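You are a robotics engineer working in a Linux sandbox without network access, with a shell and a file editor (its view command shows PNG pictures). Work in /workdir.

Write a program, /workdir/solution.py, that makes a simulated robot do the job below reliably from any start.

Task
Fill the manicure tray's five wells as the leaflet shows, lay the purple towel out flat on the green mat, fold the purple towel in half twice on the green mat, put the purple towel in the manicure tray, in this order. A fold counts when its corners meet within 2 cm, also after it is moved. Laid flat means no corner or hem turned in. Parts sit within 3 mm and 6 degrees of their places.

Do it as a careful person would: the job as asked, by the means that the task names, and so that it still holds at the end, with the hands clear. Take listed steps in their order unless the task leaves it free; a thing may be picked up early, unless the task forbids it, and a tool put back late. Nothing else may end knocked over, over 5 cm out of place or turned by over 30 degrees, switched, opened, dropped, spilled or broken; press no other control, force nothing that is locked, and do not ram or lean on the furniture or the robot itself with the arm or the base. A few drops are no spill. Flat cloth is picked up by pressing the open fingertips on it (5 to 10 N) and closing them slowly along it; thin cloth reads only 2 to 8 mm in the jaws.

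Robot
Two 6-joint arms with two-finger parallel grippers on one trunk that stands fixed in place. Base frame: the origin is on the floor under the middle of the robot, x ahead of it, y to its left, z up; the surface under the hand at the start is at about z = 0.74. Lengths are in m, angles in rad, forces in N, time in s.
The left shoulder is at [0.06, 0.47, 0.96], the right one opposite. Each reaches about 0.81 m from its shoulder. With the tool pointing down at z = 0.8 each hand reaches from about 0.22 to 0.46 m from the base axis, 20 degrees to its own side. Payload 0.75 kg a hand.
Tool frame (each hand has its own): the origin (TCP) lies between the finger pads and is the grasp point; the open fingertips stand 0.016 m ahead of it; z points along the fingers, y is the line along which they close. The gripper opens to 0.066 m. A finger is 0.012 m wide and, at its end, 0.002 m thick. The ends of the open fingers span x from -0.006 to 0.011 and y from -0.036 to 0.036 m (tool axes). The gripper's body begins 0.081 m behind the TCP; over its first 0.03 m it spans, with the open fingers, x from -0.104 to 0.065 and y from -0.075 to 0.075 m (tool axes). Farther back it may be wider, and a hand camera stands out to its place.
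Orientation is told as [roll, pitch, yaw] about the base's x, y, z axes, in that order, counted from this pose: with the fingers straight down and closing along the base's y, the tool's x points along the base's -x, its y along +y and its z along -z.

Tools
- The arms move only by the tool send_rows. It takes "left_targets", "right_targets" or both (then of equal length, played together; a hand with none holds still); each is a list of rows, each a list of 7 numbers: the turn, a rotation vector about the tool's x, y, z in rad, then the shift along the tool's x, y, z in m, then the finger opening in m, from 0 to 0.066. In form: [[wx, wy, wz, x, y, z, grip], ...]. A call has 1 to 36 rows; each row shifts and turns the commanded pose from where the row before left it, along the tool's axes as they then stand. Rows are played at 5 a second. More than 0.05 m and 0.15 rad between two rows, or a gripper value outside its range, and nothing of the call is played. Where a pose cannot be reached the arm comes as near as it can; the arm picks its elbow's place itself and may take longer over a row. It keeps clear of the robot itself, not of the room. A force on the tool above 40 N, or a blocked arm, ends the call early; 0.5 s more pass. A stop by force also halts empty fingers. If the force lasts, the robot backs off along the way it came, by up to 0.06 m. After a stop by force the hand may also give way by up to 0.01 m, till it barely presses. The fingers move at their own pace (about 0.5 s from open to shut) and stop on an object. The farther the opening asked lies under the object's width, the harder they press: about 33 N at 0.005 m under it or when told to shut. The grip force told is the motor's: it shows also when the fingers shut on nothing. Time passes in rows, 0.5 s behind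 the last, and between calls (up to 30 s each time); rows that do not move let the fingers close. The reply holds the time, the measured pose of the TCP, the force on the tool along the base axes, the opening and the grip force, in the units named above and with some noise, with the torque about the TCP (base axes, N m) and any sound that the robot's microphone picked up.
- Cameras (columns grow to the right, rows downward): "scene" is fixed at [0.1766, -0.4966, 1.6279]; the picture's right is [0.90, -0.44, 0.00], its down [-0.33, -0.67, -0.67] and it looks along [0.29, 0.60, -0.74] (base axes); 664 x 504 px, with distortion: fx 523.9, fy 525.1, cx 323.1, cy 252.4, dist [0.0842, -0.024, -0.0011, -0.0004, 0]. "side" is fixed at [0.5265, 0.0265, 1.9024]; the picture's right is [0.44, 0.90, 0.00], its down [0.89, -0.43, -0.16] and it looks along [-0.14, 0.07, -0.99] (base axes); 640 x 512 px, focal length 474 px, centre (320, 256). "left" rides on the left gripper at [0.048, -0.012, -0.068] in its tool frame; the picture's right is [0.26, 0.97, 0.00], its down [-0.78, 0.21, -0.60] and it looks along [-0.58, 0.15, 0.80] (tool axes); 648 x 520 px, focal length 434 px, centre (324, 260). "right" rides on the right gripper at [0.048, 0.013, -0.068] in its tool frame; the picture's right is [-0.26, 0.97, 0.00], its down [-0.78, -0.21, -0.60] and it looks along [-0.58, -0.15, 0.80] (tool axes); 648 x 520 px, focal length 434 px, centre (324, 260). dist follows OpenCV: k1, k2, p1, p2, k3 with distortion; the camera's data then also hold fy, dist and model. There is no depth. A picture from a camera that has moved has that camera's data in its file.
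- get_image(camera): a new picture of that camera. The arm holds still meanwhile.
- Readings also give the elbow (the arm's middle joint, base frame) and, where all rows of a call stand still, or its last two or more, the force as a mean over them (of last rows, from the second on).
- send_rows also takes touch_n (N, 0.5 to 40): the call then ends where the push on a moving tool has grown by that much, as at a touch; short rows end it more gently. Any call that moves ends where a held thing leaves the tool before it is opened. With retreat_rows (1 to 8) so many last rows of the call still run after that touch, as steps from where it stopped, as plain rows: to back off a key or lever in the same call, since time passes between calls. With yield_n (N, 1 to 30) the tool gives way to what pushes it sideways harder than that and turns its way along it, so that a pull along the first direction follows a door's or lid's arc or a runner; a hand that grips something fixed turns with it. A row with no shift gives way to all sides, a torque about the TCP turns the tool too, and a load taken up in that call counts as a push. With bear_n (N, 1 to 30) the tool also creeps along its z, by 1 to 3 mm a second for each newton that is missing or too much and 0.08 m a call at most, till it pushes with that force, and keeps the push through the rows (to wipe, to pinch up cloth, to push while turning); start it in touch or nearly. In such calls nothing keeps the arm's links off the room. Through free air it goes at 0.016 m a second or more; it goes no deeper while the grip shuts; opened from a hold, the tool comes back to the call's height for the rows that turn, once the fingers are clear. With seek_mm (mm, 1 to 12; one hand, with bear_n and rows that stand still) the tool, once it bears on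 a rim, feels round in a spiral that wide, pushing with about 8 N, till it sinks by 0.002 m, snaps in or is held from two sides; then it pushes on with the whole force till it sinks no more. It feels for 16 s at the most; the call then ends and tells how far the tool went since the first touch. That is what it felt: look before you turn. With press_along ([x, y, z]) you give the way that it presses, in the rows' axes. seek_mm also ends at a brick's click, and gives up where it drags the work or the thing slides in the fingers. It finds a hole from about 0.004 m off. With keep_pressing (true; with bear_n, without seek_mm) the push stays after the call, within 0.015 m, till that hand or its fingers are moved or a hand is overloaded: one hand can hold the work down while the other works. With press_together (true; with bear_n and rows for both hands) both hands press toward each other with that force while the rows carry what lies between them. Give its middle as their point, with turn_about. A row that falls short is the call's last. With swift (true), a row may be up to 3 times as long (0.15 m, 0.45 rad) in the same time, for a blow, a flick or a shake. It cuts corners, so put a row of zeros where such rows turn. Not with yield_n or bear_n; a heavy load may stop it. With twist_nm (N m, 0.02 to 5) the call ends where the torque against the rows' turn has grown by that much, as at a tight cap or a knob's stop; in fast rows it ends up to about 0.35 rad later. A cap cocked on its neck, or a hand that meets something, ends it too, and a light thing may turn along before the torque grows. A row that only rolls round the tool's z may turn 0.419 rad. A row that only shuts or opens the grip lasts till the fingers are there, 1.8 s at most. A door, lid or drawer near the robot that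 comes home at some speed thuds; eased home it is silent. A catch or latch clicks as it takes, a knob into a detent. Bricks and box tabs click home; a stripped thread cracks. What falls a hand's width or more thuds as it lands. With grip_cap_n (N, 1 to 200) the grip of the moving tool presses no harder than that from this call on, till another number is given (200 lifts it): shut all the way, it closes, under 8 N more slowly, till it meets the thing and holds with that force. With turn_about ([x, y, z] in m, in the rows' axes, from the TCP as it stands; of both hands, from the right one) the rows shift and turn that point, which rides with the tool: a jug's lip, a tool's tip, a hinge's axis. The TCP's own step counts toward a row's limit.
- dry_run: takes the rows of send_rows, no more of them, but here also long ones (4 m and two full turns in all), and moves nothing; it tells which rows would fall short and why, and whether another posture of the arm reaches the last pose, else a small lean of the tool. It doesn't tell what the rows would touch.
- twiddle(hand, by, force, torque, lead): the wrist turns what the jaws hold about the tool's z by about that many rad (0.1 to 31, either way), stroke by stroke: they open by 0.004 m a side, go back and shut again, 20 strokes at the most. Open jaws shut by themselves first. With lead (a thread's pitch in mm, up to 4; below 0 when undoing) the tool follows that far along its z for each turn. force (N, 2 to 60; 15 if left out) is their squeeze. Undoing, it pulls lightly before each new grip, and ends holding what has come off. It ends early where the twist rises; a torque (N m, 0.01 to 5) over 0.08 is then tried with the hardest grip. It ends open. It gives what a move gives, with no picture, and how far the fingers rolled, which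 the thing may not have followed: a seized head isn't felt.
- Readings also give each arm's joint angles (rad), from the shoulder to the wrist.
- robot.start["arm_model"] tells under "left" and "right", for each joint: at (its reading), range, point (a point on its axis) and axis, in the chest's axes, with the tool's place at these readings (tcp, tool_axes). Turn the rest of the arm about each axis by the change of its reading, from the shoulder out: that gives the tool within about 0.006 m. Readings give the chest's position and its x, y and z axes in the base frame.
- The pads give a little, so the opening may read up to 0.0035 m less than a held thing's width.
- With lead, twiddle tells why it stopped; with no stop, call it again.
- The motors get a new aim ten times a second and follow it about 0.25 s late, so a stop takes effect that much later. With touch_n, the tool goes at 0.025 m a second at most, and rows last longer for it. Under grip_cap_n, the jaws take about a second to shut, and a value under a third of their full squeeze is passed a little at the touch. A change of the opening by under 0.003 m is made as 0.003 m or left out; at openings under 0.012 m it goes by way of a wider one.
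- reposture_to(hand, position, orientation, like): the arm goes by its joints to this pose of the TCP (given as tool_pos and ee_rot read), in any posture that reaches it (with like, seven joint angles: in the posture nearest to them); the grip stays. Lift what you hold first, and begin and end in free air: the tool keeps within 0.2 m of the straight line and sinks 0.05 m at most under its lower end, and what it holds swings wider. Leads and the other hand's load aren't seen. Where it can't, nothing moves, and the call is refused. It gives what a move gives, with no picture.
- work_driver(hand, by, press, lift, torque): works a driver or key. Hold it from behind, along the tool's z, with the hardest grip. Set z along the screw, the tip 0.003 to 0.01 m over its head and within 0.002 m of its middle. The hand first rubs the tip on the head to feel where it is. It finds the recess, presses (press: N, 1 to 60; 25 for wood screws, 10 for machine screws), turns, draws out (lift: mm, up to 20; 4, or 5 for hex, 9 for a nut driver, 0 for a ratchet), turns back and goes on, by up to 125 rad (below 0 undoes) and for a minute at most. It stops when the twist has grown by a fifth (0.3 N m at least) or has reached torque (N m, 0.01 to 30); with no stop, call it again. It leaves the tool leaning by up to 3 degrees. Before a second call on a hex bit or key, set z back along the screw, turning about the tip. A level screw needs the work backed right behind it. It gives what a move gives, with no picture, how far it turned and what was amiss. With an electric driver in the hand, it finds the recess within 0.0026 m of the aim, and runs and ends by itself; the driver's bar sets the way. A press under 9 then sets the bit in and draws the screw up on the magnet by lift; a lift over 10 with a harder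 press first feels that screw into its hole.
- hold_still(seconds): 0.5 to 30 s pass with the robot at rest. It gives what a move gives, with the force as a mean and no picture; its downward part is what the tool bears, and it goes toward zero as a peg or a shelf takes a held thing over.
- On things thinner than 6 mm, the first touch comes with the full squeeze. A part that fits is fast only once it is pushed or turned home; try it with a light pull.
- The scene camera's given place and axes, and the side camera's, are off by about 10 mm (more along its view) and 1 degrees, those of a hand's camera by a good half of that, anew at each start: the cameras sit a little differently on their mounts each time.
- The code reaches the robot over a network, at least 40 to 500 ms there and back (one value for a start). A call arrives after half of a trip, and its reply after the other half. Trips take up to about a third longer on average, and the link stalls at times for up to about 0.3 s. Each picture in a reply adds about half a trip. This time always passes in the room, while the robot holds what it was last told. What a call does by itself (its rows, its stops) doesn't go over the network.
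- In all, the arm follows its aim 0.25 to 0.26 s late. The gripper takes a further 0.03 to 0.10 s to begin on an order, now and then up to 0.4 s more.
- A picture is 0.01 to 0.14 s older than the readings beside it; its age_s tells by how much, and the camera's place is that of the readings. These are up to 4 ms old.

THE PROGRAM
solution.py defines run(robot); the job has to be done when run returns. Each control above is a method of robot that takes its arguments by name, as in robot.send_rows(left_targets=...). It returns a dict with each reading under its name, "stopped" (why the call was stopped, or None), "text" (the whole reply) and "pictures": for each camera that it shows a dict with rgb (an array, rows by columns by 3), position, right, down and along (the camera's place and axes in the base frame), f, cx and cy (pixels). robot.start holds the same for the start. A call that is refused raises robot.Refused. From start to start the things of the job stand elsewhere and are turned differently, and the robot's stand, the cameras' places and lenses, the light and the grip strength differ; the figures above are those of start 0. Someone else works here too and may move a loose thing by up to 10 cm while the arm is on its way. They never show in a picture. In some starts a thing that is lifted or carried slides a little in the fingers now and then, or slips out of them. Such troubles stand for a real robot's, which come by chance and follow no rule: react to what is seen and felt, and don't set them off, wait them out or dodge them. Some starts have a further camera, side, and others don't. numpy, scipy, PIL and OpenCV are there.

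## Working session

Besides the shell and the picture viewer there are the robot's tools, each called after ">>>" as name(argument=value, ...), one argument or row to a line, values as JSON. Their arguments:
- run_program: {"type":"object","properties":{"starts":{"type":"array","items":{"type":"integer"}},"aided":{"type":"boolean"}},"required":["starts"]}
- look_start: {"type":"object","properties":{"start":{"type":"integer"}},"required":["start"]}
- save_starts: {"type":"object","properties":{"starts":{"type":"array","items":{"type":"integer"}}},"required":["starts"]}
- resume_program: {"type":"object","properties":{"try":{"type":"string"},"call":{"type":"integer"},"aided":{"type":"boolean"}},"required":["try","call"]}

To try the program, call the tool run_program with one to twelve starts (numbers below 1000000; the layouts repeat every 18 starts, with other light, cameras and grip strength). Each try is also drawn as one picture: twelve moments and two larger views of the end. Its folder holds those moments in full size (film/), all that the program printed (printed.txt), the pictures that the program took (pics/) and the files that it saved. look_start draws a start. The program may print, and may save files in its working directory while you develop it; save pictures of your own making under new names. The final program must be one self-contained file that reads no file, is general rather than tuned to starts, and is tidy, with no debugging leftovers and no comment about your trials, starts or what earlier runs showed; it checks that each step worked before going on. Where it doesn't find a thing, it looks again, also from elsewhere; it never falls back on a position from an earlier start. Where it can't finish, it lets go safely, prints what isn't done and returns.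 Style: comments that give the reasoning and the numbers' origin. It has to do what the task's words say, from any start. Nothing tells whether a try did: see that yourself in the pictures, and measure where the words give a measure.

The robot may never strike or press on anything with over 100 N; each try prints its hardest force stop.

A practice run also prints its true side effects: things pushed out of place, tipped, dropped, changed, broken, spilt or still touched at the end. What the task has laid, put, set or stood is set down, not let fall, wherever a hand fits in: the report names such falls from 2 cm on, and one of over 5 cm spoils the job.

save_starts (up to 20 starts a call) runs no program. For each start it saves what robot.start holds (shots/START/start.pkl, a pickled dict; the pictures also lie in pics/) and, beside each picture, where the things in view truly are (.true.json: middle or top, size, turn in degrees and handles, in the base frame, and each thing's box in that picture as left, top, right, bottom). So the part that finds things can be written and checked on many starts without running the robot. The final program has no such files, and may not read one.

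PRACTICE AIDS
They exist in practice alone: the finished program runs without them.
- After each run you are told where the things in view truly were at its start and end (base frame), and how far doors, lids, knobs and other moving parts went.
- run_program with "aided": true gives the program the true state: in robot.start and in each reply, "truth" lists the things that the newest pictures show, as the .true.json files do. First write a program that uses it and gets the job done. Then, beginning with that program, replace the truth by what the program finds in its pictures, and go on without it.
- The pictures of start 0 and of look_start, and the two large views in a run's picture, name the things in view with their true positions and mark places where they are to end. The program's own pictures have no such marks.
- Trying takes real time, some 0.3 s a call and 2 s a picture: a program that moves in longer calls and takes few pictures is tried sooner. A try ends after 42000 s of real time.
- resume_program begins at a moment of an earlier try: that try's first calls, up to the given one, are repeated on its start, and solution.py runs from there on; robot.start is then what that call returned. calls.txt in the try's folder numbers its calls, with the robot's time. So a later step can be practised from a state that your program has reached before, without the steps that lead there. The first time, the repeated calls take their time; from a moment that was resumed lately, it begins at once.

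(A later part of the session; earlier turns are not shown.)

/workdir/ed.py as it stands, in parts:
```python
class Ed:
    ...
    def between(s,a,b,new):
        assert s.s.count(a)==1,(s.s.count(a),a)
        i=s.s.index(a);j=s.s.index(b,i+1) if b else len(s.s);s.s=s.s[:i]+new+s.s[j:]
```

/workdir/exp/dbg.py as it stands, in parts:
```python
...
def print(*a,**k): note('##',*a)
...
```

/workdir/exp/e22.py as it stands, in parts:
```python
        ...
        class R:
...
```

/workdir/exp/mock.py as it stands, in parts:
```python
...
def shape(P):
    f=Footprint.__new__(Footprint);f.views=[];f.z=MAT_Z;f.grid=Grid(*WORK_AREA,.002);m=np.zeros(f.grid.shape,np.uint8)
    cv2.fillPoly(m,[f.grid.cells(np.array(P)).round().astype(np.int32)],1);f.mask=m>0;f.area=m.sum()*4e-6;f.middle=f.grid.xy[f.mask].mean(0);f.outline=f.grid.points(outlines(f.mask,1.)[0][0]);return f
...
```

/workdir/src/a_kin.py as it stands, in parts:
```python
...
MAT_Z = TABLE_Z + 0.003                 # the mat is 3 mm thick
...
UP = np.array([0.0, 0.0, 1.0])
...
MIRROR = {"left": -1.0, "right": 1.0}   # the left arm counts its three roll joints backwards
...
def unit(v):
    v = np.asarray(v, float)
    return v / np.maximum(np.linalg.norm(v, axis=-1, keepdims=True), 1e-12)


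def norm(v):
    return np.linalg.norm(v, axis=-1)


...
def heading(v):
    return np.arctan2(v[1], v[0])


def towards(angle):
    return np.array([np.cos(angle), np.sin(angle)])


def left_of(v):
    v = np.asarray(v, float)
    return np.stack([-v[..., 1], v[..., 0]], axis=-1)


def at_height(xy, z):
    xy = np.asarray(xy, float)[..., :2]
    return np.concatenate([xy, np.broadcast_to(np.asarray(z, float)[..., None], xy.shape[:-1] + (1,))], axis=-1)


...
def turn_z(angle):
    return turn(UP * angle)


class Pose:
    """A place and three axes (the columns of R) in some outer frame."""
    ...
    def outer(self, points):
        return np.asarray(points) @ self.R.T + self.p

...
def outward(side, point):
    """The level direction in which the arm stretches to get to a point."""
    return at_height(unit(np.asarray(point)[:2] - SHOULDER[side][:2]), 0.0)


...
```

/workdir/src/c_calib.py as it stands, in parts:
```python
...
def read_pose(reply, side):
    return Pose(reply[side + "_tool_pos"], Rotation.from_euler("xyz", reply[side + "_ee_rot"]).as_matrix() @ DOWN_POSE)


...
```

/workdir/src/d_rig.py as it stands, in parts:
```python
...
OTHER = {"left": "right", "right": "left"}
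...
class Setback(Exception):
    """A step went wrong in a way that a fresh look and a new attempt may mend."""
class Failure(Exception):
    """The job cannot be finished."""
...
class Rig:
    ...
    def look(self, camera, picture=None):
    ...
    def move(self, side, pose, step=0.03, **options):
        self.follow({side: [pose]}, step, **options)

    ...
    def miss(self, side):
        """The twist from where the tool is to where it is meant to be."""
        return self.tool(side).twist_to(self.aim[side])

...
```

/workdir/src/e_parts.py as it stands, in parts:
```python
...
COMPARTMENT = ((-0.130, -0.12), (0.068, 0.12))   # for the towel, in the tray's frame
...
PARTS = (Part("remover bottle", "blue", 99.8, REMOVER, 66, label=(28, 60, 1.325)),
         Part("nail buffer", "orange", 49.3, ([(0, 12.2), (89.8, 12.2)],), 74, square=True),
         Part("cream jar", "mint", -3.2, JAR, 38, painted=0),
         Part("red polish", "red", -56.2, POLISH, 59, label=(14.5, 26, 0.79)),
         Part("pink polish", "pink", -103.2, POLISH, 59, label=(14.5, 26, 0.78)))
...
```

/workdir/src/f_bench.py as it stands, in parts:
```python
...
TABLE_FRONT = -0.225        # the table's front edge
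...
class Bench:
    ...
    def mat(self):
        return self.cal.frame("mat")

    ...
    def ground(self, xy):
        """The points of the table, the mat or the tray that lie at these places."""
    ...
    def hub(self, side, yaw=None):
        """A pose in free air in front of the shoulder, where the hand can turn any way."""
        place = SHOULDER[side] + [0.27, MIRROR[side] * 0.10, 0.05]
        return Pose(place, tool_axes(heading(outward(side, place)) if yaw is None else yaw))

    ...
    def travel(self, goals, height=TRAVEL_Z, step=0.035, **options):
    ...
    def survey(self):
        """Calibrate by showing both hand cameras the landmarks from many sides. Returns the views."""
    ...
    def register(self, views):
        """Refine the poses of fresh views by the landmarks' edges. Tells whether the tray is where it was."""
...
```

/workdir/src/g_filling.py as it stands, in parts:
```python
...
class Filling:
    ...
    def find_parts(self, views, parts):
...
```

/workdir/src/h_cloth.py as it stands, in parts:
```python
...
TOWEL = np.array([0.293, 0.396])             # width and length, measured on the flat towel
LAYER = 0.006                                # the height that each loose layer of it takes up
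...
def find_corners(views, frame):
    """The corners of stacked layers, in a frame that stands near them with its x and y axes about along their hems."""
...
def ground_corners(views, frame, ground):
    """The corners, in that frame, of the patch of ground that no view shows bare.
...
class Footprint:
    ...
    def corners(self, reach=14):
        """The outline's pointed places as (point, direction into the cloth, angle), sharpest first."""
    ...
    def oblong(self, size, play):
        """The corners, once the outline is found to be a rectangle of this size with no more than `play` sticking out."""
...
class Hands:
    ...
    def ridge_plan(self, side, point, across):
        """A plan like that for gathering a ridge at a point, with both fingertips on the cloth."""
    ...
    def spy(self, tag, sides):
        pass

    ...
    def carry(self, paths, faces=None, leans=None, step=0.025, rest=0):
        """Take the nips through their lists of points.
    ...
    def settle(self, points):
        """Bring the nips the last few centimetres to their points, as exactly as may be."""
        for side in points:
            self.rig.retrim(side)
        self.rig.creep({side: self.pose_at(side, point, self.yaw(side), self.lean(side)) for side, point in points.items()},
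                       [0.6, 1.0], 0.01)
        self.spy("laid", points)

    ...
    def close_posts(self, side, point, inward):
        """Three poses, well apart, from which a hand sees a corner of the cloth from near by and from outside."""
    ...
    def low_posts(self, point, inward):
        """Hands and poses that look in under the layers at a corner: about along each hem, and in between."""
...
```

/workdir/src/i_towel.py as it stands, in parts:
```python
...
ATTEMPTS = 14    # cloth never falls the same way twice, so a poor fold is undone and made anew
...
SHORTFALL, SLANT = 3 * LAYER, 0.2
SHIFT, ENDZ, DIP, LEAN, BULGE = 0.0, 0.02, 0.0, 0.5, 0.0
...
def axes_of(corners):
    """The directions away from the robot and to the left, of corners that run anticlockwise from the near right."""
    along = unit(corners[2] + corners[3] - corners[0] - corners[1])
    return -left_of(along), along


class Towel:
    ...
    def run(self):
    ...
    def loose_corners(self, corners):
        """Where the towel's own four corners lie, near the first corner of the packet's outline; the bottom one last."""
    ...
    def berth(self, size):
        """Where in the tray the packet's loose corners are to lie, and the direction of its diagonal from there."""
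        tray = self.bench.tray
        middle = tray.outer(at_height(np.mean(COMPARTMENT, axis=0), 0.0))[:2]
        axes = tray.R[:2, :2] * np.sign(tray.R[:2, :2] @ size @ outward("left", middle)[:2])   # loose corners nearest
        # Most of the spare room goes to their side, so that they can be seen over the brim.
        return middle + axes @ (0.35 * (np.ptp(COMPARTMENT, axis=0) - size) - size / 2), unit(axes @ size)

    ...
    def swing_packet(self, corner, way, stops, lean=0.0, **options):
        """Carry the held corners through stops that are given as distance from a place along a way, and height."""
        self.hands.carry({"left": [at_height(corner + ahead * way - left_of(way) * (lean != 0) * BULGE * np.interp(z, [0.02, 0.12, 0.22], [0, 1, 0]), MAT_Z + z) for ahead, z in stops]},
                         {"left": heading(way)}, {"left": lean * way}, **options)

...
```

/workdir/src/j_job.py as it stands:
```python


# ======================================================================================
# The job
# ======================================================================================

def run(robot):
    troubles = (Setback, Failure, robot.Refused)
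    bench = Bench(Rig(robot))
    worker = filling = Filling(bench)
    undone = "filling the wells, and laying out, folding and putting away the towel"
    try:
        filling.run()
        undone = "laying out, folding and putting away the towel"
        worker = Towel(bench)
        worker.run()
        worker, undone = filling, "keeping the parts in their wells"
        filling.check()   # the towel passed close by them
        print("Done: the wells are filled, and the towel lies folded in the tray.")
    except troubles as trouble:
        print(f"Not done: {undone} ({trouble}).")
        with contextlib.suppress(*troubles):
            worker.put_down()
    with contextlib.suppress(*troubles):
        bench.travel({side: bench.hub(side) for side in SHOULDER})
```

View /workdir/v/m.png

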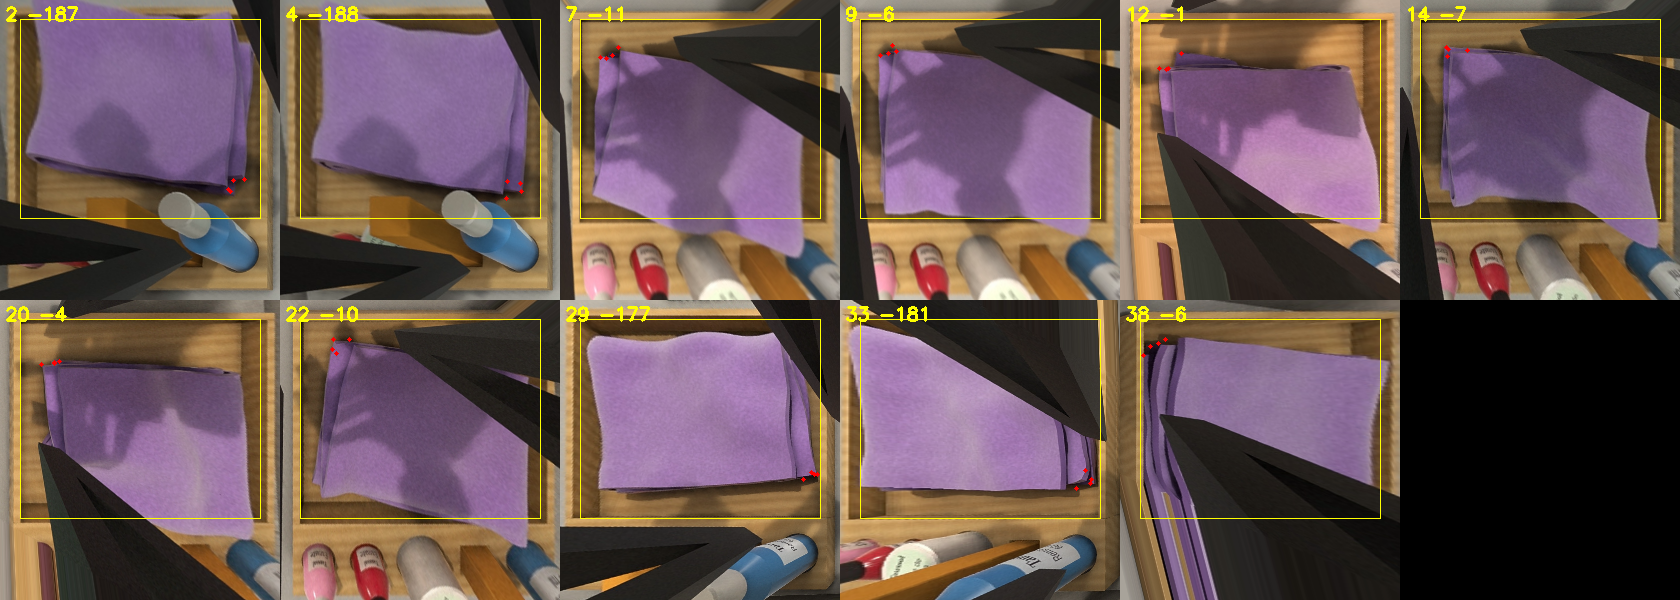

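```bash
cd /workdir && cat src/g_filling.py; grep -h '!!' runs/100_*/notes.txt | cut -c1-150 | head -20
```

```text
# ======================================================================================
# Step 1: filling the wells
# ======================================================================================

# The grasps that are weighed: from which side of the part the hand comes, and how far it leans
# from the part's axis. The strong leans reach far wells and stand a fallen part up again; those
# beyond 1 rad only serve to move one as it lies.
BEARINGS = np.arange(24) * np.pi / 12
LEANS = np.array([0.0, 0.2, 0.4, 0.55, 0.7, 0.82, -0.2, -0.4, -0.55, -0.7, -0.82, -0.97, -1.25, -1.57, 1.57, 1.9, 2.2])
PAD = np.array([FINGER_MIDDLE, 0.0, 0.008])   # the point of the tool that goes on the part's axis
APPROACH = 0.065                              # the last stretch to a grasp runs along the fingers
SET_DOWN = 0.004                              # a command this much too deep presses with 2 to 3 N
PART_GRIP = 22                                # N; firm, and yet kind to thin plastic and foam
# Where to aim, try after try, in mm outward from the arm and to its left. A part that misses its
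# well is pushed outward by the yielding arm, so the first try is a little on the near side.
AIMS = np.array([(-0.5, 0), (-2, 0), (1, 0), (-0.7, 1.5), (-0.7, -1.5), (-3.3, 0), (-0.5, 0)]) / 1000
SURE = 0.5                                    # credit above which a fit is believed; empty ground gets under 0.4


def grasp_on(part, bearing, lean):
    """A tool pose in the part's frame."""
    R = tool_axes(bearing, lean, bearing)
    return Pose(UP * (part.grip_z - PAD[2]) - R @ PAD, R)


def fit_held(views, part, tool, holds, looseness):
    """Fit a part in the jaws. It is taken to sit as in the first of the holds, unless another pose fits clearly better."""
    def fit(held, swung, slide, swing):
        x, y, z = tool.R.T
        pivot = tool.R @ (held.p - PAD)
        guess = (tool @ held).nudged(np.r_[swung * y, np.cross(swung * y, pivot)])
        # It slides and swings in the plane of the jaws, and little otherwise.
        modes = [np.r_[0, 0, 0, shift] for shift in (slide * x, 0.001 * y, slide * z)]
        modes += [swing * np.r_[axis, np.cross(axis, pivot)] for axis in (0.4 * x, y, 0.4 * z)]
        if not part.square:   # a turn about its own axis does not show
            modes = [mode - np.r_[guess.R[:, 2] * (mode[:3] @ guess.R[:, 2]), 0, 0, 0] for mode in modes]
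        return fit_part(views, part, [guess], modes)

    pose, credit = fit(holds[0], 0.0, 0.0015 * looseness, 0.02 * looseness)
    others = [fit(holds[0], 0.0, 0.004, 0.08)]
    if max(credit, others[0][1]) < 0.75:   # a true fit mostly gets more
        others += [fit(held, swung, 0.003, 0.1) for held in holds for swung in (0, -0.2, 0.2, -0.4, 0.4)]
    merits = [other_credit - credit - 0.04 - 6 * norm(other.p - pose.p) for other, other_credit in others]
    return others[np.argmax(merits)] if max(merits) > 0 else (pose, credit)


class Filling:
    """Brings the five parts into their wells, by way of the mat where one grasp will not do."""

    def __init__(self, bench):
        self.bench, self.rig = bench, bench.rig
        self.label_known = set()

    def well(self, part):
        return self.bench.tray @ part.well

    def run(self):
        self.find_parts(self.bench.survey(), PARTS)
        waiting = list(PARTS)
        while waiting:
            part = self.next_of(waiting)
            self.seat(part)
            waiting.remove(part)
        self.check()

    def check(self):
        """Look at all the wells until none needs mending, for a hand at work may nudge a neighbour."""
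        for _ in range(4):
            if not sum(self.seat(part) for part in PARTS):
                return
        raise Failure("the parts do not stay in their wells")

    def next_of(self, waiting):
        """The next part in the leaflet's order, unless it would bar the hand's way to another one's well."""
        places, ease = self.bench.places, {}
        for part in waiting:
            self.bench.places = {**places, part: self.well(part)}
            ease[part] = min([max(self.ratings(side, other, self.well(other)).max() for side in SHOULDER)
                              for other in waiting if other is not part], default=np.inf)
            self.bench.places = places
            if ease[part] > 0.5:
                break
        return max(ease, key=ease.get)

    def seat(self, part):
        """Move a part, in as many goes as it takes, until it is seen in its well. Returns how many it took."""
        for goes in range(16):
            try:
                if self.bench.loads:   # still in the hand after a setback: set it down for a new grip
                    self.put(next(iter(self.bench.loads)), part, direct=False)
                if self.seated(part, self.locate(part)):
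                    return goes
                self.put(self.pick(part), part)
            except Setback as setback:
                print(f"{part.name}: {setback}")
                self.recover()
        raise Failure(f"the {part.name} could not be put in its well")

    def seated(self, part, pose):
        # A part that is down in its well is held within 1 mm by it; one on the brim stands 14 mm
        # higher or leans. The bounds lie in between, with room for the error of the fit.
        off = self.well(part).inv() @ pose
        askew = part in self.label_known and abs(heading(off.R[:, 0])) > 0.08   # 6 degrees less the error of reading
        return norm(off.p[:2]) < 0.004 and off.p[2] < 0.006 and off.R[2, 2] > np.cos(0.1) and not askew

    def recover(self):
        for side in SHOULDER:
            if side in self.bench.loads and not self.holds(side):
                part, held = self.bench.loads.pop(side)
                self.bench.places[part] = Pose(self.bench.ground((self.rig.tool(side) @ held).p), np.eye(3))
                self.label_known.discard(part)
            if side in self.bench.loads:
                self.bench.loads[side] = (self.bench.loads[side][0], self.possible_holds(side)[0])
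            rise = 0.025 if side in self.bench.loads else max(0.0, TRAVEL_Z - self.rig.aim[side].p[2])
            self.rig.move(side, self.rig.aim[side].shifted(UP * rise), 0.02)
            if side in self.rig.adrift:
                self.rig.refresh_command(side)
            if side not in self.bench.loads:
                self.rig.set_jaws({side: [OPEN]})

    def put_down(self):
        """Set whatever is still in a hand down on the mat, just as it hangs."""
        for side, (part, held) in list(self.bench.loads.items()):
            aim, spot = self.rig.aim[side], self.bench.mat.outer([-0.12, -0.18 * MIRROR[side], MAT_Z - TABLE_Z])
            tool = Pose(spot, turn_z(heading(outward(side, spot)) - heading(outward(side, aim.p))) @ aim.R)
            tool = tool.shifted(UP * (MAT_Z - (tool @ held).outer(part.skin)[:, 2].min()))
            self.bench.travel({side: tool.shifted(UP * 0.04)})
            self.rig.move(side, tool, 0.004)
            self.release(side, tool @ held)

    def holds(self, side):
        return self.rig.width(side) > 0.006

    def possible_holds(self, side):
        """The held part's poses in the tool's frame, slid down ever farther, that agree with the jaws' opening."""
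        part, held = self.bench.loads[side]
        tips = np.arange(min(held.inner(PAD)[2], part.height) + PAD[2] - TIP, part.height, 0.006)
        misfit = np.abs(part.width_at(tips) - self.rig.width(side))
        return [held.ahead(tips[0] - tip) for tip in tips[misfit < misfit.min() + 0.005]]

    # ---- finding ----

    def find_parts(self, views, parts):
        self.bench.find_heap(views)
        spots = self.bench.ground(Grid(*WORK_AREA, 0.005).xy.reshape(-1, 2))
        local = self.bench.mat.inner(spots)
        spots = spots[(local[:, 0] > TABLE_FRONT - 0.02) & (local[:, 1] < WALL_Y) & (local[:, 1] > OTHER_KIT[1][1])]
        for part in parts:
            well = self.well(part)
            pose, credit = fit_part(best_views(views, well.outer(part.middle), 4), part, [well], loose_modes(0.001))
            if credit < 0.7:
                pose, credit = max((pose, credit), search_part(views, part, spots), key=lambda fit: fit[1])
            self.bench.places.pop(part, None)
            self.label_known.discard(part)
            if credit > 0.35:
                self.bench.places[part] = pose

    def nearer_arm(self, point):
        return min(SHOULDER, key=lambda side: norm(point - SHOULDER[side]))

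    def close_view(self, point, offsets, distance=0.2):
        """A picture of a point from near by, turned from the arm's own direction by one of the offsets."""
        side = self.nearer_arm(point)
        for farther in (0.0, 0.04, 0.09, 0.16):
            for offset in offsets:
                tool = self.bench.viewpoint(side, point, heading(outward(side, point)) + offset, distance + farther,
                                            lean=0.35 * np.cos(offset))
                if tool:
                    self.make_way(side, tool)
                    self.bench.travel({side: tool}, self.bench.low_height(side, tool), rest=1)
                    return [self.rig.look(side)]
        return []

    def make_way(self, side, tool):
        other = OTHER[side]
        if self.bench.apart(side, tool) < 0.15 or MIRROR[other] * self.rig.aim[other].p[1] > -0.2:
            self.bench.travel({other: self.bench.hub(other)})

    def locate(self, part):
        """The part's pose from close up. If it is not where it was, the whole bench is searched."""
        for search in range(3):
            if search or part not in self.bench.places:
                self.find_parts(self.bench.sweep(), PARTS if search < 2 else [part])
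            guess = self.bench.places.get(part)
            if guess is None:
                continue
            middle = guess.outer(UP * part.height / 2)
            views = self.close_view(middle, (0.8, 0.4, 0.0)) + self.close_view(middle, (-0.8, -0.4, 1.4))
            if not self.bench.register(views) and not search:
                continue
            pose, credit = fit_resting(views, part, guess, 0.003)
            cocked = [pose.nudged(np.r_[0.3 * axis, 0, 0.004 * left_of(axis), 0.006]) for axis in circle(6)]
            tilted, tilted_credit = fit_part(views, part, [pose] + cocked * int(credit < 0.75), loose_modes(0.003, 0.1, 0.15))
            if tilted_credit > credit + 0.15 and tilted.R[2, 2] < np.cos(0.08):
                pose, credit = tilted, tilted_credit
            if credit > SURE:
                if part.label and upright(pose):
                    pose = self.turn_to_label(views, part, pose)
                self.bench.places[part] = pose
                return pose
        raise Setback("it is nowhere to be seen")

    def turn_to_label(self, views, part, pose):
        """The pose with its x axis on the label; looks from more sides until an edge of that shows."""
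        middle = pose.outer(UP * part.height / 2)
        angle, doubt = read_label(views, part, pose)
        for offsets in ((2.3, 2.0, 1.7), (-2.3, -2.0, -1.7)):
            if doubt < 0.06:
                break
            views = views + self.close_view(middle, offsets)
            angle, doubt = read_label(views, part, pose)
        if doubt < 0.06 or part not in self.label_known:
            pose = Pose(pose.p, pose.R @ turn_z(angle))
        if doubt < 0.06:
            self.label_known.add(part)
        return pose

    # ---- planning ----

    def rate(self, side, part, pose, grasp):
        """How good a grasp is with the part at a pose; minus infinity if it cannot be had."""
        tool = pose @ grasp
        before = tool.ahead(-APPROACH)
        if abs(tool.R[2, 1]) > 0.2 or tool.R[2, 2] > -0.5:   # jaws must close level, and come from above
            return -np.inf
        if not all(reachable(side, stop, 0.02) for stop in (tool, before, tool.shifted(UP * 0.08))):
            return -np.inf
        if not self.bench.allows(side, tool):
            return -np.inf
        stops = (tool, tool.ahead(-0.02), tool.shifted(UP * 0.025), before)
        body = self.bench.gap(np.vstack([arm_points(side, stop) for stop in stops[::3]]), [part])
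        jaws = self.bench.gap(np.vstack([stop.outer(jaw_points(part.grip_width + 0.01)) for stop in stops]),
                              [part, "tray"], ground=False)
        squeeze = max(0.004 - body, 0.001 - jaws, 0.0)   # the shapes are drawn a few millimetres too large
        if squeeze > 0.005:
            return -np.inf
        q = joints_for(side, tool)
        lean = np.arccos(-tool.R[2, 2].clip(-1, 1))
        return (min(body / 0.02, 1) + 1.5 * min(jaws / 0.012, 1) - 0.6 * lean ** 2 - 0.03 * q[5] ** 2 - 0.1 * q[3] ** 2
                + 0.3 * reachable(side, tool, 0.045) - 3 * max(0.4 - q[4], 0.0) - 400 * squeeze)

    def ratings(self, side, part, pose):
        """`rate` for all bearings (rows) and leans (columns)."""
        table = np.full((len(BEARINGS), len(LEANS)), -np.inf)
        if norm(pose.p - SHOULDER[side]) < 0.8:
            for i in range(0, len(BEARINGS), len(BEARINGS) // 4 if part.square else 1):
                table[i] = [self.rate(side, part, pose, grasp_on(part, BEARINGS[i], lean)) for lean in LEANS]
        return table

    def stages(self, part):
        """Free spots on the mat, where both arms reach, for setting a part down in between."""
        mat = self.bench.mat
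        spots = [at_height(xy, MAT_Z) for xy in Grid((0.34, -0.04), (0.52, 0.21), 0.04).xy.reshape(-1, 2)]
        spots = [spot for spot in spots if np.all(np.abs(mat.inner(spot))[:2] < LANDMARKS["mat"][:2] / 2 - 0.035)]
        spots.sort(key=lambda spot: norm(spot[:2] - [0.38, 0.1])
                   - 4 * min(0.07, self.bench.gap(spot + 0.03 * at_height(circle(8), 1), [part], ground=False)))
        return [Pose(spot, np.eye(3)) for spot in spots[:1] + spots[2:8:5]]

    def plan(self, part, now, direct=True):
        """Given each arm's ratings of the grasps as things are: (side, index of the grasp, where to put it)."""
        def best_move(tables, pose, there, spins):
            """The best (worth, side, index, goal) with the part turned at `pose` by one of the spins."""
            moves = [(-np.inf,)]
            for side in tables:
                for spin in spins:
                    total = tables[side] + np.roll(there[side], -spin, axis=0)
                    moves.append((total.max(), side, np.unravel_index(total.argmax(), total.shape),
                                  Pose(pose.p, pose.R @ turn_z(BEARINGS[spin]))))
            return max(moves, key=lambda move: move[0])

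        count = len(BEARINGS)
        well = self.well(part)
        at_well = {side: self.ratings(side, part, well) for side in SHOULDER}
        easiest = max(table.max() for table in at_well.values())
        if easiest == -np.inf:
            raise Failure(f"no hand gets to the well of the {part.name}")
        alike = range(0, count, count if part.label else count // 4 if part.square else 1)
        best = best_move(now, well, at_well, alike if direct else ())
        for stage in self.stages(part):
            if best[0] > max(table.max() for table in now.values()) + easiest - 1.0:
                break
            at_stage = {side: self.ratings(side, part, stage) for side in SHOULDER}
            for spin in range(count):
                first = best_move(now, stage, at_stage, [spin])
                onward = best_move({side: np.roll(at_stage[side], -spin, axis=0) for side in SHOULDER},
                                   well, at_well, alike)[0]
                # A stage adds two ratings of 2.8 at best, and the handling counts against it. One
                # from which the well is not to be had yet is still better than none.
                best = max(best, (first[0] + max(onward, -10) - 6.3, *first[1:]), key=lambda move: move[0])
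        if best[0] < -50:   # it lies so that it cannot be stood up, and has to be laid another way round first
            for stage in self.stages(part)[:2]:
                at_stage = {side: self.ratings(side, part, stage) for side in SHOULDER}
                for posture in lying_postures(part)[::2]:
                    there = {side: self.ratings(side, part, stage @ posture) for side in SHOULDER}
                    first = best_move(now, stage @ posture, there, range(count))
                    onward = best_move(there, stage, at_stage, range(count))[0]
                    best = max(best, (first[0] + onward, *first[1:]), key=lambda move: move[0])
        if best[0] == -np.inf:
            raise Setback("no way to take hold of it was found")
        return best[1:]

    def opening_at(self, part, tool):
        """The widest opening that leaves the fingers clear of the neighbours."""
        for opening in np.linspace(OPEN, part.grip_width + 0.008, 7):
            jaws = np.vstack([tool.ahead(-back).outer(jaw_points(opening)) for back in (0, 0.015, 0.03)])
            if self.bench.gap(jaws, [part, "tray"], ground=False) > min(0.008, (opening - part.grip_width) / 2):
                break
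        return opening

    # ---- handling ----

    def pick(self, part):
        bench, rig = self.bench, self.rig
        pose = bench.places[part]
        side, (i, j), _ = self.plan(part, {side: self.ratings(side, part, pose) for side in SHOULDER})
        tool = pose @ grasp_on(part, BEARINGS[i], LEANS[j])
        start = tool.ahead(-APPROACH - max(0.0, part.height - part.grip_z - 0.01)).shifted(UP * 0.015)
        self.make_way(side, tool)
        bench.travel({side: start}, bench.low_height(side, start))
        # Someone may have moved the part meanwhile, so look before and after going down round it.
        rig.creep({side: start.blend(tool, 0.3)}, [1.0])
        self.expect(side, part, pose)
        rig.set_jaws({side: [self.opening_at(part, tool)]})
        rig.creep({side: tool}, [0.45, 0.8, 1.0])
        self.expect(side, part, pose)
        rig.set_jaws({side: [0.0]}, grip_cap_n=PART_GRIP)
        # The jaws centre the part between them and square it up.
        held = rig.tool(side).inv() @ bench.places.pop(part)
        bench.loads[side] = (part, held.shifted([0, -held.outer(UP * part.grip_z)[1], 0]))
        if not self.holds(side):
            raise Setback("the jaws closed on nothing")
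        rig.trim[side][5] = max(rig.trim[side][5], 0.0) + 0.008   # friction now works the other way
        rig.move(side, tool.shifted(UP * 0.03), 0.015)
        return side

    def expect(self, side, part, pose):
        seen, support = fit_outline([self.rig.look(side)], part, pose, loose_modes(0.002, 0.03))
        if support < 0.45 or norm(seen.p - pose.p) > 0.006:
            raise Setback("it is no longer where it was")

    def watch_post(self, side, tool, point):
        """Where the other hand sees a held part from, as nearly across the holding hand's view as it can."""
        other = OTHER[side]
        bearing = heading(outward(other, point))
        for distance in np.arange(0.24, 0.8, 0.04):
            post = self.bench.viewpoint(other, point, bearing, distance, lean=0.4, other=tool)
            if post:
                return post
        return self.bench.hub(other, bearing)

    def measure_hold(self, side, looseness=1.0):
        """See with both hand cameras how the part sits in the jaws. Returns its pose."""
        if not self.holds(side):
            raise Setback("it slipped out of the fingers")
        part, holds = self.bench.loads[side][0], self.possible_holds(side)
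        views = [self.rig.look(camera) for camera in SHOULDER]
        if not self.bench.register(views) and norm(self.rig.aim[side].p - self.bench.tray.p) < 0.25:
            self.rig.move(side, self.rig.aim[side].shifted(UP * 0.03))
            self.find_parts(self.bench.sweep(), [other for other in PARTS if other is not part])
            raise Setback("the tray is no longer where it was")
        tool = self.rig.tool(side)
        pose, credit = fit_held(views, part, tool, holds, looseness)
        if credit > 0.4:
            self.bench.loads[side] = (part, tool.inv() @ pose)
        return tool @ self.bench.loads[side][1]

    def put(self, side, part, direct=True):
        """Carry the held part to its well, or to a stage on the way, and set it down there."""
        bench = self.bench
        held = bench.loads[side][1]
        likeness = np.array([[np.trace(grasp_on(part, bearing, lean).R @ held.R) for lean in LEANS]
                             for bearing in BEARINGS])
        goal = self.plan(part, {side: 1000 * (likeness - likeness.max())}, direct)[2]
        in_tray = bench.tray.inv() @ goal
        in_well = norm(in_tray.p - part.well.p) < 1e-3
        start = self.holding_at(side, goal, 0.09)
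        self.make_way(side, start)
        bench.travel({side: start}, bench.low_height(side, start), step=0.025)
        bench.travel({OTHER[side]: self.watch_post(side, self.holding_at(side, goal, 0.035), goal.p + UP * 0.05)})
        if in_well:
            pose = self.insert(side, in_tray)
        else:
            self.rig.creep({side: self.holding_at(side, goal, 0.03)}, [0.6, 1.0])
            self.measure_hold(side)
            self.rig.creep({side: self.holding_at(side, goal, 0.012)}, [1.0])
            self.rig.move(side, self.holding_at(side, goal, -SET_DOWN), 0.004, rest=1)
            pose = self.rig.tool(side) @ bench.loads[side][1]
        self.release(side, Pose(at_height(pose.p, goal.p[2]), turn_z(heading(pose.R[:, 0])) if upright(goal) else pose.R))

    def holding_at(self, side, goal, height):
        """The tool pose that has the held part this high above a goal."""
        return goal.shifted(UP * height) @ self.bench.loads[side][1].inv()

    def insert(self, side, in_tray):
        """Lower the held part into its well; where it hangs on the brim, rise and aim a little aside."""
        rig = self.rig

        def above(height):
            goal = self.bench.tray @ in_tray
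            aside = turn_z(heading(outward(side, goal.p))) @ at_height(aim, 0.0)
            tool = self.holding_at(side, goal.shifted(aside), 0.0)
            if not attainable(side, rig.cal.reading_for(side, tool)) or self.bench.gap(arm_points(side, tool)) < -0.004:
                raise Setback("it has shifted in the fingers")
            return tool.shifted(UP * height)

        for aim in AIMS:
            rig.move(side, above(0.085), 0.015)
            # Stages are long and the last trim is gentle, since a joint that turns back lags anew.
            rig.creep({side: above(0.05)}, [0.55, 1.0])
            self.measure_hold(side)
            rig.move(side, above(0.032), 0.015)
            rig.retrim(side, 0.6)
            self.measure_hold(side, 0.4)
            rig.move(side, above(0.006), 0.004, rest=1)
            if rig.miss(side)[5] < -0.003:   # a few small circles and twists work it off the chamfer
                ring = [above(0.005).nudged(0.003 * np.array([0, 0, 20 * x * y, x, y, 0])) for x, y in circle(12)]
                rig.follow({side: ring + [above(0.005)]}, 0.002, rest=1)
            rig.move(side, above(-SET_DOWN), 0.004, rest=1)
            if rig.miss(side)[5] > -SET_DOWN - 0.007:
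                pose = self.measure_hold(side)
                if norm(self.bench.tray.inner(pose.p) - in_tray.p) < 0.008 and upright(pose):
                    return pose
        raise Setback("it did not go down into its well")

    def release(self, side, pose):
        part, _ = self.bench.loads.pop(side)
        self.bench.places[part] = pose
        tool = self.rig.aim[side]
        self.rig.set_jaws({side: [part.grip_width + 0.004, self.opening_at(part, tool)]})
        self.rig.trim[side][5] += 0.008
        self.rig.move(side, tool.ahead(-APPROACH - max(0.0, part.height - part.grip_z - 0.01)), 0.012)
        self.rig.move(side, self.rig.aim[side].shifted(UP * 0.03), grips={side: OPEN})
[221 331s v84] !! send_rows stopped in row 1 (right hand): the held thing left the tool; the commanded pose is now the measured one {'stopped in row 1
[376 621s v130] !! send_rows stopped in row 6 (right hand): the held thing left the tool; the commanded pose is now the measured one {'stopped in row 
[522 902s v160] !! send_rows None {'right hand out of reach, approached as far as the arm can': 'row 4 (row 4: joint 6 at its end (1 is at the shoulde
[769 1273s v304] !! send_rows stopped in row 9 (right hand): the force on the tool passed its limit at 44 N (the readings are from after the stop); th
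[934 1516s v400] !! send_rows stopped in row 9 (right hand): the force on the tool passed its limit at 46 N (the readings are from after the stop); th
[1018 1636s v448] !! send_rows stopped in row 9 (right hand): the force on the tool passed its limit at 46 N (the readings are from after the stop); t
[1102 1756s v496] !! send_rows stopped in row 9 (right hand): the force on the tool passed its limit at 47 N (the readings are from after the stop); t
[1186 1877s v544] !! send_rows stopped in row 10 (right hand): the force on the tool passed its limit at 46 N (the readings are from after the stop); 
[1270 1997s v592] !! send_rows stopped in row 9 (right hand): the force on the tool passed its limit at 47 N (the readings are from after the stop); t
[1354 2117s v640] !! send_rows stopped in row 12 (right hand): the force on the tool passed its limit at 45 N (the readings are from after the stop); 
[221 417s v84] !! send_rows stopped in row 9 (right hand): the held thing left the tool; the commanded pose is now the measured one {'stopped in row 9
[659 1312s v203] !! send_rows stopped in row 16 (left hand): the held thing left the tool; the commanded pose is now the measured one {'stopped in row
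```

```bash
cd /workdir && sed -i '/\.spy(/d' src/h_cloth.py src/i_towel.py && python3 - <<'E'
from ed import Ed
with Ed('h_cloth.py') as r:
    r('''    def spy(self, tag, sides):
        pass

''','')
with Ed('d_rig.py') as r:
    r.between('''            short = [key for key''','''    def move(self''','''            if self.reply["stopped"] or any("out of reach" in key for key in self.reply):   # the call ended early
                lack = max(norm(self.miss(side)[3:]) for side in rows)
                for side in rows:
                    self.command[side], self.aim[side] = read_pose(self.reply, side), self.tool(side)
                    self.trim[side][:] = 0
                    self.adrift.add(side)
                if self.reply["stopped"] or lack > 0.05:
                    raise Setback(f"a move ended early: {self.reply['stopped'] or 'it led out of reach'}")
                return

''')
with Ed('g_filling.py') as r:
    r('''        self.find_parts(self.bench.survey(), PARTS)
''','''        try:
            views = self.bench.survey()
        except Setback as setback:
            print(f"looking round: {setback}")
            views = self.bench.survey()
        self.find_parts(views, PARTS)
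''')
with Ed('i_towel.py') as r:
    r.between('ATTEMPTS = 14','NEAREST =','''ATTEMPTS = 30    # cloth never falls the same way twice, so a poor fold is undone and made anew
PATIENCE = 36000   # seconds of real time after which no attempt is begun, of the 42000 that there are
MEET = 0.019     # the 2 cm within which the corners have to meet, less the error of measuring
''')
    r('SHIFT, ENDZ, DIP, LEAN, BULGE = 0.0, 0.02, 0.0, 0.5, 0.0\n','')
    r('''    def run(self):
        for _ in range(ATTEMPTS):
''','''    def run(self, began):
        for _ in range(ATTEMPTS):
''')
    r('''                print(f"towel: {setback}")
''','''                print(f"towel: {setback}")
            if time.monotonic() - began > PATIENCE:
                break
''')
    r('''        self.last_seen = shape.middle
''','''        if shape.middle[0] < self.bench.mat.p[0] + TABLE_FRONT:
            raise Failure("the towel is no longer on the table")
        self.last_seen = shape.middle
''')
    r('''        return {side: self.hands.ridge_plan(side, middle + MIRROR[side] * 0.022 * along + SHIFT * away, towards(heading(away) - SLANT))
                for side, middle in middles.items()}
''','''        return {side: self.hands.ridge_plan(side, middle + MIRROR[side] * 0.022 * along - 0.003 * away,
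                                            towards(heading(away) - SLANT)) for side, middle in middles.items()}
''')
    r('(end[0] - 0.21 - 2 * DIP, 0.135 - DIP)','(end[0] - 0.21, 0.135)')
    r('(end[0], ENDZ)','(end[0], 0.014)')
    r('inset = 0.05 * away + 0.05 * along','inset = 0.0545 * away + 0.054 * along')
    r('.oblong(TOWEL / 2, 0.012)','.oblong(TOWEL / 2 + [0.003, 0.007], 0.012)')
    r.between('''    def loose_corners''','''    # ---- putting away''','''    def loose_corners(self, corners):
        """Where the towel's own four corners lie, near the first corner of the packet's outline; the bottom one last."""
        bench, views, inward = self.bench, [], unit(corners[2] - corners[0])
        foot = at_height(corners[0], bench.ground(corners.mean(axis=0))[2])
        frame = Pose(foot + UP * 3 * LAYER, turn_z(heading(corners[1] - corners[0])))
        for side, tool in (self.hands.close_posts("left", frame.p, inward)
                           + self.hands.low_posts(foot + at_height(0.012 * inward, 0.003), inward)):
            bench.travel({side: tool, OTHER[side]: bench.hub(OTHER[side])}, MAT_Z + 0.14, rest=1)
            views.append(self.rig.look(side))
        bench.register(views)
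        found, lowest = find_corners(views[:3], frame), ground_corners(views, frame, bench.ground)
        upper = found[found[:, 2] > -2 * LAYER]
        upper = upper[np.argsort(upper @ [0.7, 0.7, 1.0]), :2]
        lower = np.vstack([found[found[:, 2] <= -2 * LAYER, :2], lowest])
        lower = lower[np.argsort(lower.sum(axis=1))]
        # Top and bottom share the shortfall. If half of that is missing, one of them was overlooked.
        if len(upper) < 2 or not len(lowest) or upper[-1, 1] + lower[:, 1].max() - 2 * upper[:-1, 1].min() < SHORTFALL / 2:
            raise Setback("its corners cannot be made out")
        return frame.outer(at_height(np.vstack([upper, lower]), 0.0))[:, :2]

''')
    r('heading(corners[1] - corners[0])','heading(axes_of(corners)[0])')
    r.between('''    def berth(self''','''        way, middle = unit(''','''    def berth(self):
        """Where in the tray the packet's loose corners are to lie, and the direction in which it is to trail from there."""
        tray = self.bench.tray
        middle = tray.outer(at_height(np.mean(COMPARTMENT, axis=0), 0.0))[:2]
        axes = tray.R[:2, :2] * np.sign(tray.R[:2, :2] @ TOWEL @ outward("left", middle)[:2])   # loose corners nearest
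        # Most of the spare room goes to their side, so that they can be seen over the brim. The packet's
        # stiff second fold swings it by 0.1 rad as it goes down.
        return middle + axes @ ([0.033, 0.027] - np.ptp(COMPARTMENT, axis=0) / 2), towards(heading(axes @ TOWEL) + 0.1)

    def lift_packet(self, corners, loose):
        """Lift the packet by its four loose corners, which keeps them together, until it hangs."""
''')
    r('(0.235, height)]','(0.235, CLEAR)]')
    r('''        self.hands.carry({"left": [at_height(corner + ahead * way - left_of(way) * (lean != 0) * BULGE * np.interp(z, [0.02, 0.12, 0.22], [0, 1, 0]), MAT_Z + z) for ahead, z in stops]},
''','''        self.hands.carry({"left": [at_height(corner + ahead * way, MAT_Z + z) for ahead, z in stops]},
''')
    r('''[(0.22, 0.22), (0.175, 0.18), (0.115, 0.125), (0.06, 0.068)], LEAN, step=0.012)
        self.hands.settle({"left": self.bench.ground(corner + 0.034 * way) + UP * 0.022})''','''[(0.24, 0.22), (0.195, 0.18), (0.135, 0.125), (0.08, 0.068)], 0.35, step=0.012)
        self.hands.settle({"left": self.bench.ground(corner + 0.055 * way) + UP * 0.022})''')
    r('corner + 0.125 * way','corner + 0.125 * way')
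    r('self.berth(np.array(axes_of(corners)) @ (corners[2] - corners[0]))','self.berth()')
    r('''        self.lift_packet(corners, loose, 0.36)   # so it hangs clear of the bottles
        self.swing_packet(goal, way, [(0.22, 0.36)]''','''        self.lift_packet(corners, loose)
        self.swing_packet(goal, way, [(0.24, CLEAR)]''')
    r('''# Round the second fold''','''CLEAR = 0.36     # a packet that hangs from this height clears the bottles
# Round the second fold''')
with Ed('h_cloth.py') as r:
    r('''        # The bend of a fold may take up nearly 3 cm of a side.
        if excess.min() < -0.028 or''','''        # The bend of a fold may take up 3 cm of a side.
        if excess.min() < -0.032 or''')
with Ed('j_job.py') as r:
    r('''    troubles = (Setback, Failure, robot.Refused)
''','''    began, troubles = time.monotonic(), (Setback, Failure, robot.Refused)
''')
    r('worker.run()','worker.run(began)')
E
sed -n 1,40p src/a_kin.py
```

```text
import collections
import contextlib
import itertools

import cv2
import numpy as np
from scipy import ndimage
from scipy.spatial import cKDTree
from scipy.spatial.distance import cdist, pdist
from scipy.spatial.transform import Rotation

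# ======================================================================================
# Geometry and kinematics
# ======================================================================================

TABLE_Z = 0.74                          # from the robot's data sheet
MAT_Z = TABLE_Z + 0.003                 # the mat is 3 mm thick
OPEN = 0.066                            # widest opening of the jaws
TIP = 0.016                             # the fingertips stand this far ahead of the TCP
UP = np.array([0.0, 0.0, 1.0])
DOWN_POSE = np.diag([-1.0, 1.0, -1.0])  # tool axes when ee_rot reads zero

# Link lengths and joint ranges, taken from robot.start["arm_model"].
SHOULDER = {"left": np.array([0.06, 0.47, 0.96]), "right": np.array([0.06, -0.47, 0.96])}
MIRROR = {"left": -1.0, "right": 1.0}   # the left arm counts its three roll joints backwards
UPPER_ARM = np.array([0.0596, 0.0, 0.3])
FOREARM = 0.3
HAND = 0.1997
# The elbow (straight at 0.2) and the wrist (straight at 0) are kept bent, off their singularities,
# and the forearm is not rolled over.
JOINT_LOW = np.array([-3.0, -1.78, 0.30, -1.8, 0.22, -3.0])
JOINT_HIGH = np.array([3.0, 1.205, 3.05, 1.8, 2.17, 3.0])
RESERVE = np.array([0, 0, 0, 0.6, 0.06, 0.1])   # planned poses leave this much more for corrections


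def unit(v):
    v = np.asarray(v, float)
    return v / np.maximum(np.linalg.norm(v, axis=-1, keepdims=True), 1e-12)
```

```bash
cd /workdir && sed -i 's/^import itertools$/import itertools\nimport time/' src/a_kin.py && python3 - <<'E'
import re,glob
for f in sorted(glob.glob('runs/100_*/notes.txt')):
    s=f[14:16]+':'
    for l in open(f):
        m=re.match(r'\[\d+ (\d+)s',l)
        if not m: continue
        t=m[1]
        if 'CKPT open_out' in l: s+='\n   %s O'%t
        elif ' hang ' in l: s+=' %s%s'%(l.split()[4][0],l.split()[6][2:4])
        elif 'CKPT' in l: s+=' [%s %s]'%(l.split()[-1].replace('fold_','')[:4],t)
        elif '##' in l: s+=' !'+l.split('##')[1].strip()[-22:]
    print(s)
E
```

```text
68: !s now the measured one
   546 O r48 [spre 636] [leng 687] [acro 732] [draw 801] ! not lie neatly folded
   837 O l22 r40 l48 [spre 1024] [leng 1080] [acro 1130] ! not lie neatly folded
   1206 O l24 r41 l45 [spre 1390] [leng 1448] [acro 1499] ! not lie neatly folded
   1576 O l24 r42 l48 [spre 1758] [leng 1812] [acro 1852] ! not lie neatly folded
   1931 O l24 r42 l46 [spre 2116] [leng 2165] [acro 2211] [draw 2268] ! not lie neatly folded
69:
   490 O r34 l42 r48 [spre 664] [leng 713] [acro 756] [draw 817] !ers cannot be made out
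   960 O l21 r37 l41 r47 [spre 1179] [leng 1237] [acro 1278] [draw 1340] ! not lie neatly folded
   1376 O l23 r48
   1512 O l43 r47
   1644 O l48 [spre 1726] [leng 1769] [acro 1811] [draw 1873]
   2015 O l23 r39 l48 [spre 2185] [spre 2234] [leng 2281] [acro 2325] ! not lie neatly folded
70:
   471 O r42 l46 [spre 604] !left the tool; the com
   650 O r35 l34 r34 l48 [spre 879]
   1010 O ! is not in the fingers
   1133 O ! is not in the fingers
   1257 O !e tool passed its limi
   1377 O ! is not in the fingers
   1499 O !e tool passed its limi
   1620 O !e tool passed its limi
   1740 O !e tool passed its limi
   1861 O !he tool passed its lim
   1981 O !e tool passed its limi
   2100 O !he tool passed its lim
71: !jaws closed on nothing !jaws closed on nothing !jaws closed on nothing !jaws closed on nothing !jaws closed on nothing !jaws closed on nothing !jaws closed on nothing !jaws closed on nothing !jaws closed on nothing !jaws closed on nothing !jaws closed on nothing !jaws closed on nothing
   863 O r39 l48
   996 O ! is not in the fingers
   1045 O ! is not in the fingers
   1091 O ! is not in the fingers
   1139 O ! is not in the fingers
   1189 O ! is not in the fingers
   1236 O ! is not in the fingers
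   1282 O ! is not in the fingers
   1328 O r48 [spre 1418] ! is not in the fingers
   1462 O r31 l36 r46 ! is not in the fingers
   1636 O l38 r42 ! is not in the fingers
   1765 O l25 r44 [spre 1896] ! is not in the fingers
   1939 O l34 r44
   2075 O ! is not in the fingers
   2120 O ! is not in the fingers
72:
   496 O r47 [spre 587] [spre 635] [leng 682] [acro 740] [draw 806]
   866 O l27 r46 [spre 1003] [leng 1056] [acro 1111] [draw 1176] ! not lie neatly folded
   1216 O l27 r48 [spre 1348] [leng 1402] [acro 1453] [draw 1517]
   1676 O l23 r41 l47 [spre 1858] [leng 1912] [acro 1967] [draw 2032] ! not lie neatly folded
   2073 O l28 r48 [spre 2206] [leng 2259] [acro 2311] [draw 2374]
73: !s now the measured one
   652 O r42 l48 [spre 806] [leng 875] [acro 934] ! not lie neatly folded
   1022 O l23 r43 l48 [spre 1234] [leng 1293] [acro 1352] [draw 1426]
   1504 O l22 r38 l40 ! is not in the fingers
   1710 O l44 r48 [spre 1864] [leng 1929] [acro 1991] ! not lie neatly folded
   2080 O l21 ! is not in the fingers
74:
   455 O r48 [spre 542] [leng 599] [acro 644] [draw 706]
   852 O l22 r43 l43 r46 [spre 1065] ! is not in the fingers
   1102 O l31 r48 [spre 1224] [leng 1270] [acro 1314] [draw 1374] ! not lie neatly folded
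   1416 O l23 r40 l48 [spre 1586] [leng 1632] [acro 1676] [draw 1740] ! not lie neatly folded
   1781 O l23 r43 l48 [spre 1947] [leng 1993] [acro 2043] [draw 2103] ! not lie neatly folded
76:
   521 O r33 l42 r48 [spre 718] [leng 773] [acro 821] [draw 894] !ers cannot be made out
   1070 O l41 r47 [spre 1212] [leng 1266] [acro 1313] [draw 1381] ! not lie neatly folded
   1424 O l28 r42 l48 [spre 1619] [leng 1671] [acro 1721] ! not lie neatly folded
   1810 O r22 l25 r42 l42 r41 l48 [spre 2152] [spre 2202] [leng 2253] [acro 2298] [draw 2366] ! not lie neatly folded
78:
   589 O r33 l48 [spre 732] [leng 781] [acro 829] [draw 898] ! layer was left behind
   1002 O l35 r45 [spre 1146] [leng 1197] [acro 1244] [draw 1310] ! not lie neatly folded
   1614 O l28 r45 [spre 1758] [leng 1813] [acro 1864] [draw 1930]
   2087 O l41 r48 [spre 2226] [leng 2280] [acro 2331] [draw 2396]
79: !no longer where it was
   583 O r32 l46 [spre 735] [spre 791] [leng 844] [acro 895] [draw 967] ! not lie neatly folded
   1279 O !left the tool; the com
   1351 O r48 [spre 1452] [leng 1510] [acro 1555] [draw 1623] !ers cannot be made out
   1773 O l23 ! is not in the fingers
   1865 O l19 ! towel is out of reach
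   1941 O l46
   2047 O r48 [spre 2147] [leng 2200] [acro 2247] ! not lie neatly folded
81:
   586 O r46 [spre 688] [leng 738] [acro 787] [draw 858] !ers cannot be made out
   1043 O l41 r40 l48 [spre 1248] [leng 1306] [acro 1358] [draw 1430]
   1823 O l21 r25 l42 r45 [spre 2099] [leng 2152] [acro 2199] [draw 2271]
85:
   498 O r30 l47 [spre 633] [leng 689] [acro 732] [draw 794]
   1090 O l22 r25 l42 r42 l41 r43 it
   1399 O l48 [spre 1484] [leng 1533] [acro 1574] ! not lie neatly folded
   1652 O r22 l23 r39 l46 [spre 1874] [leng 1924] [acro 1964] [draw 2024]
```

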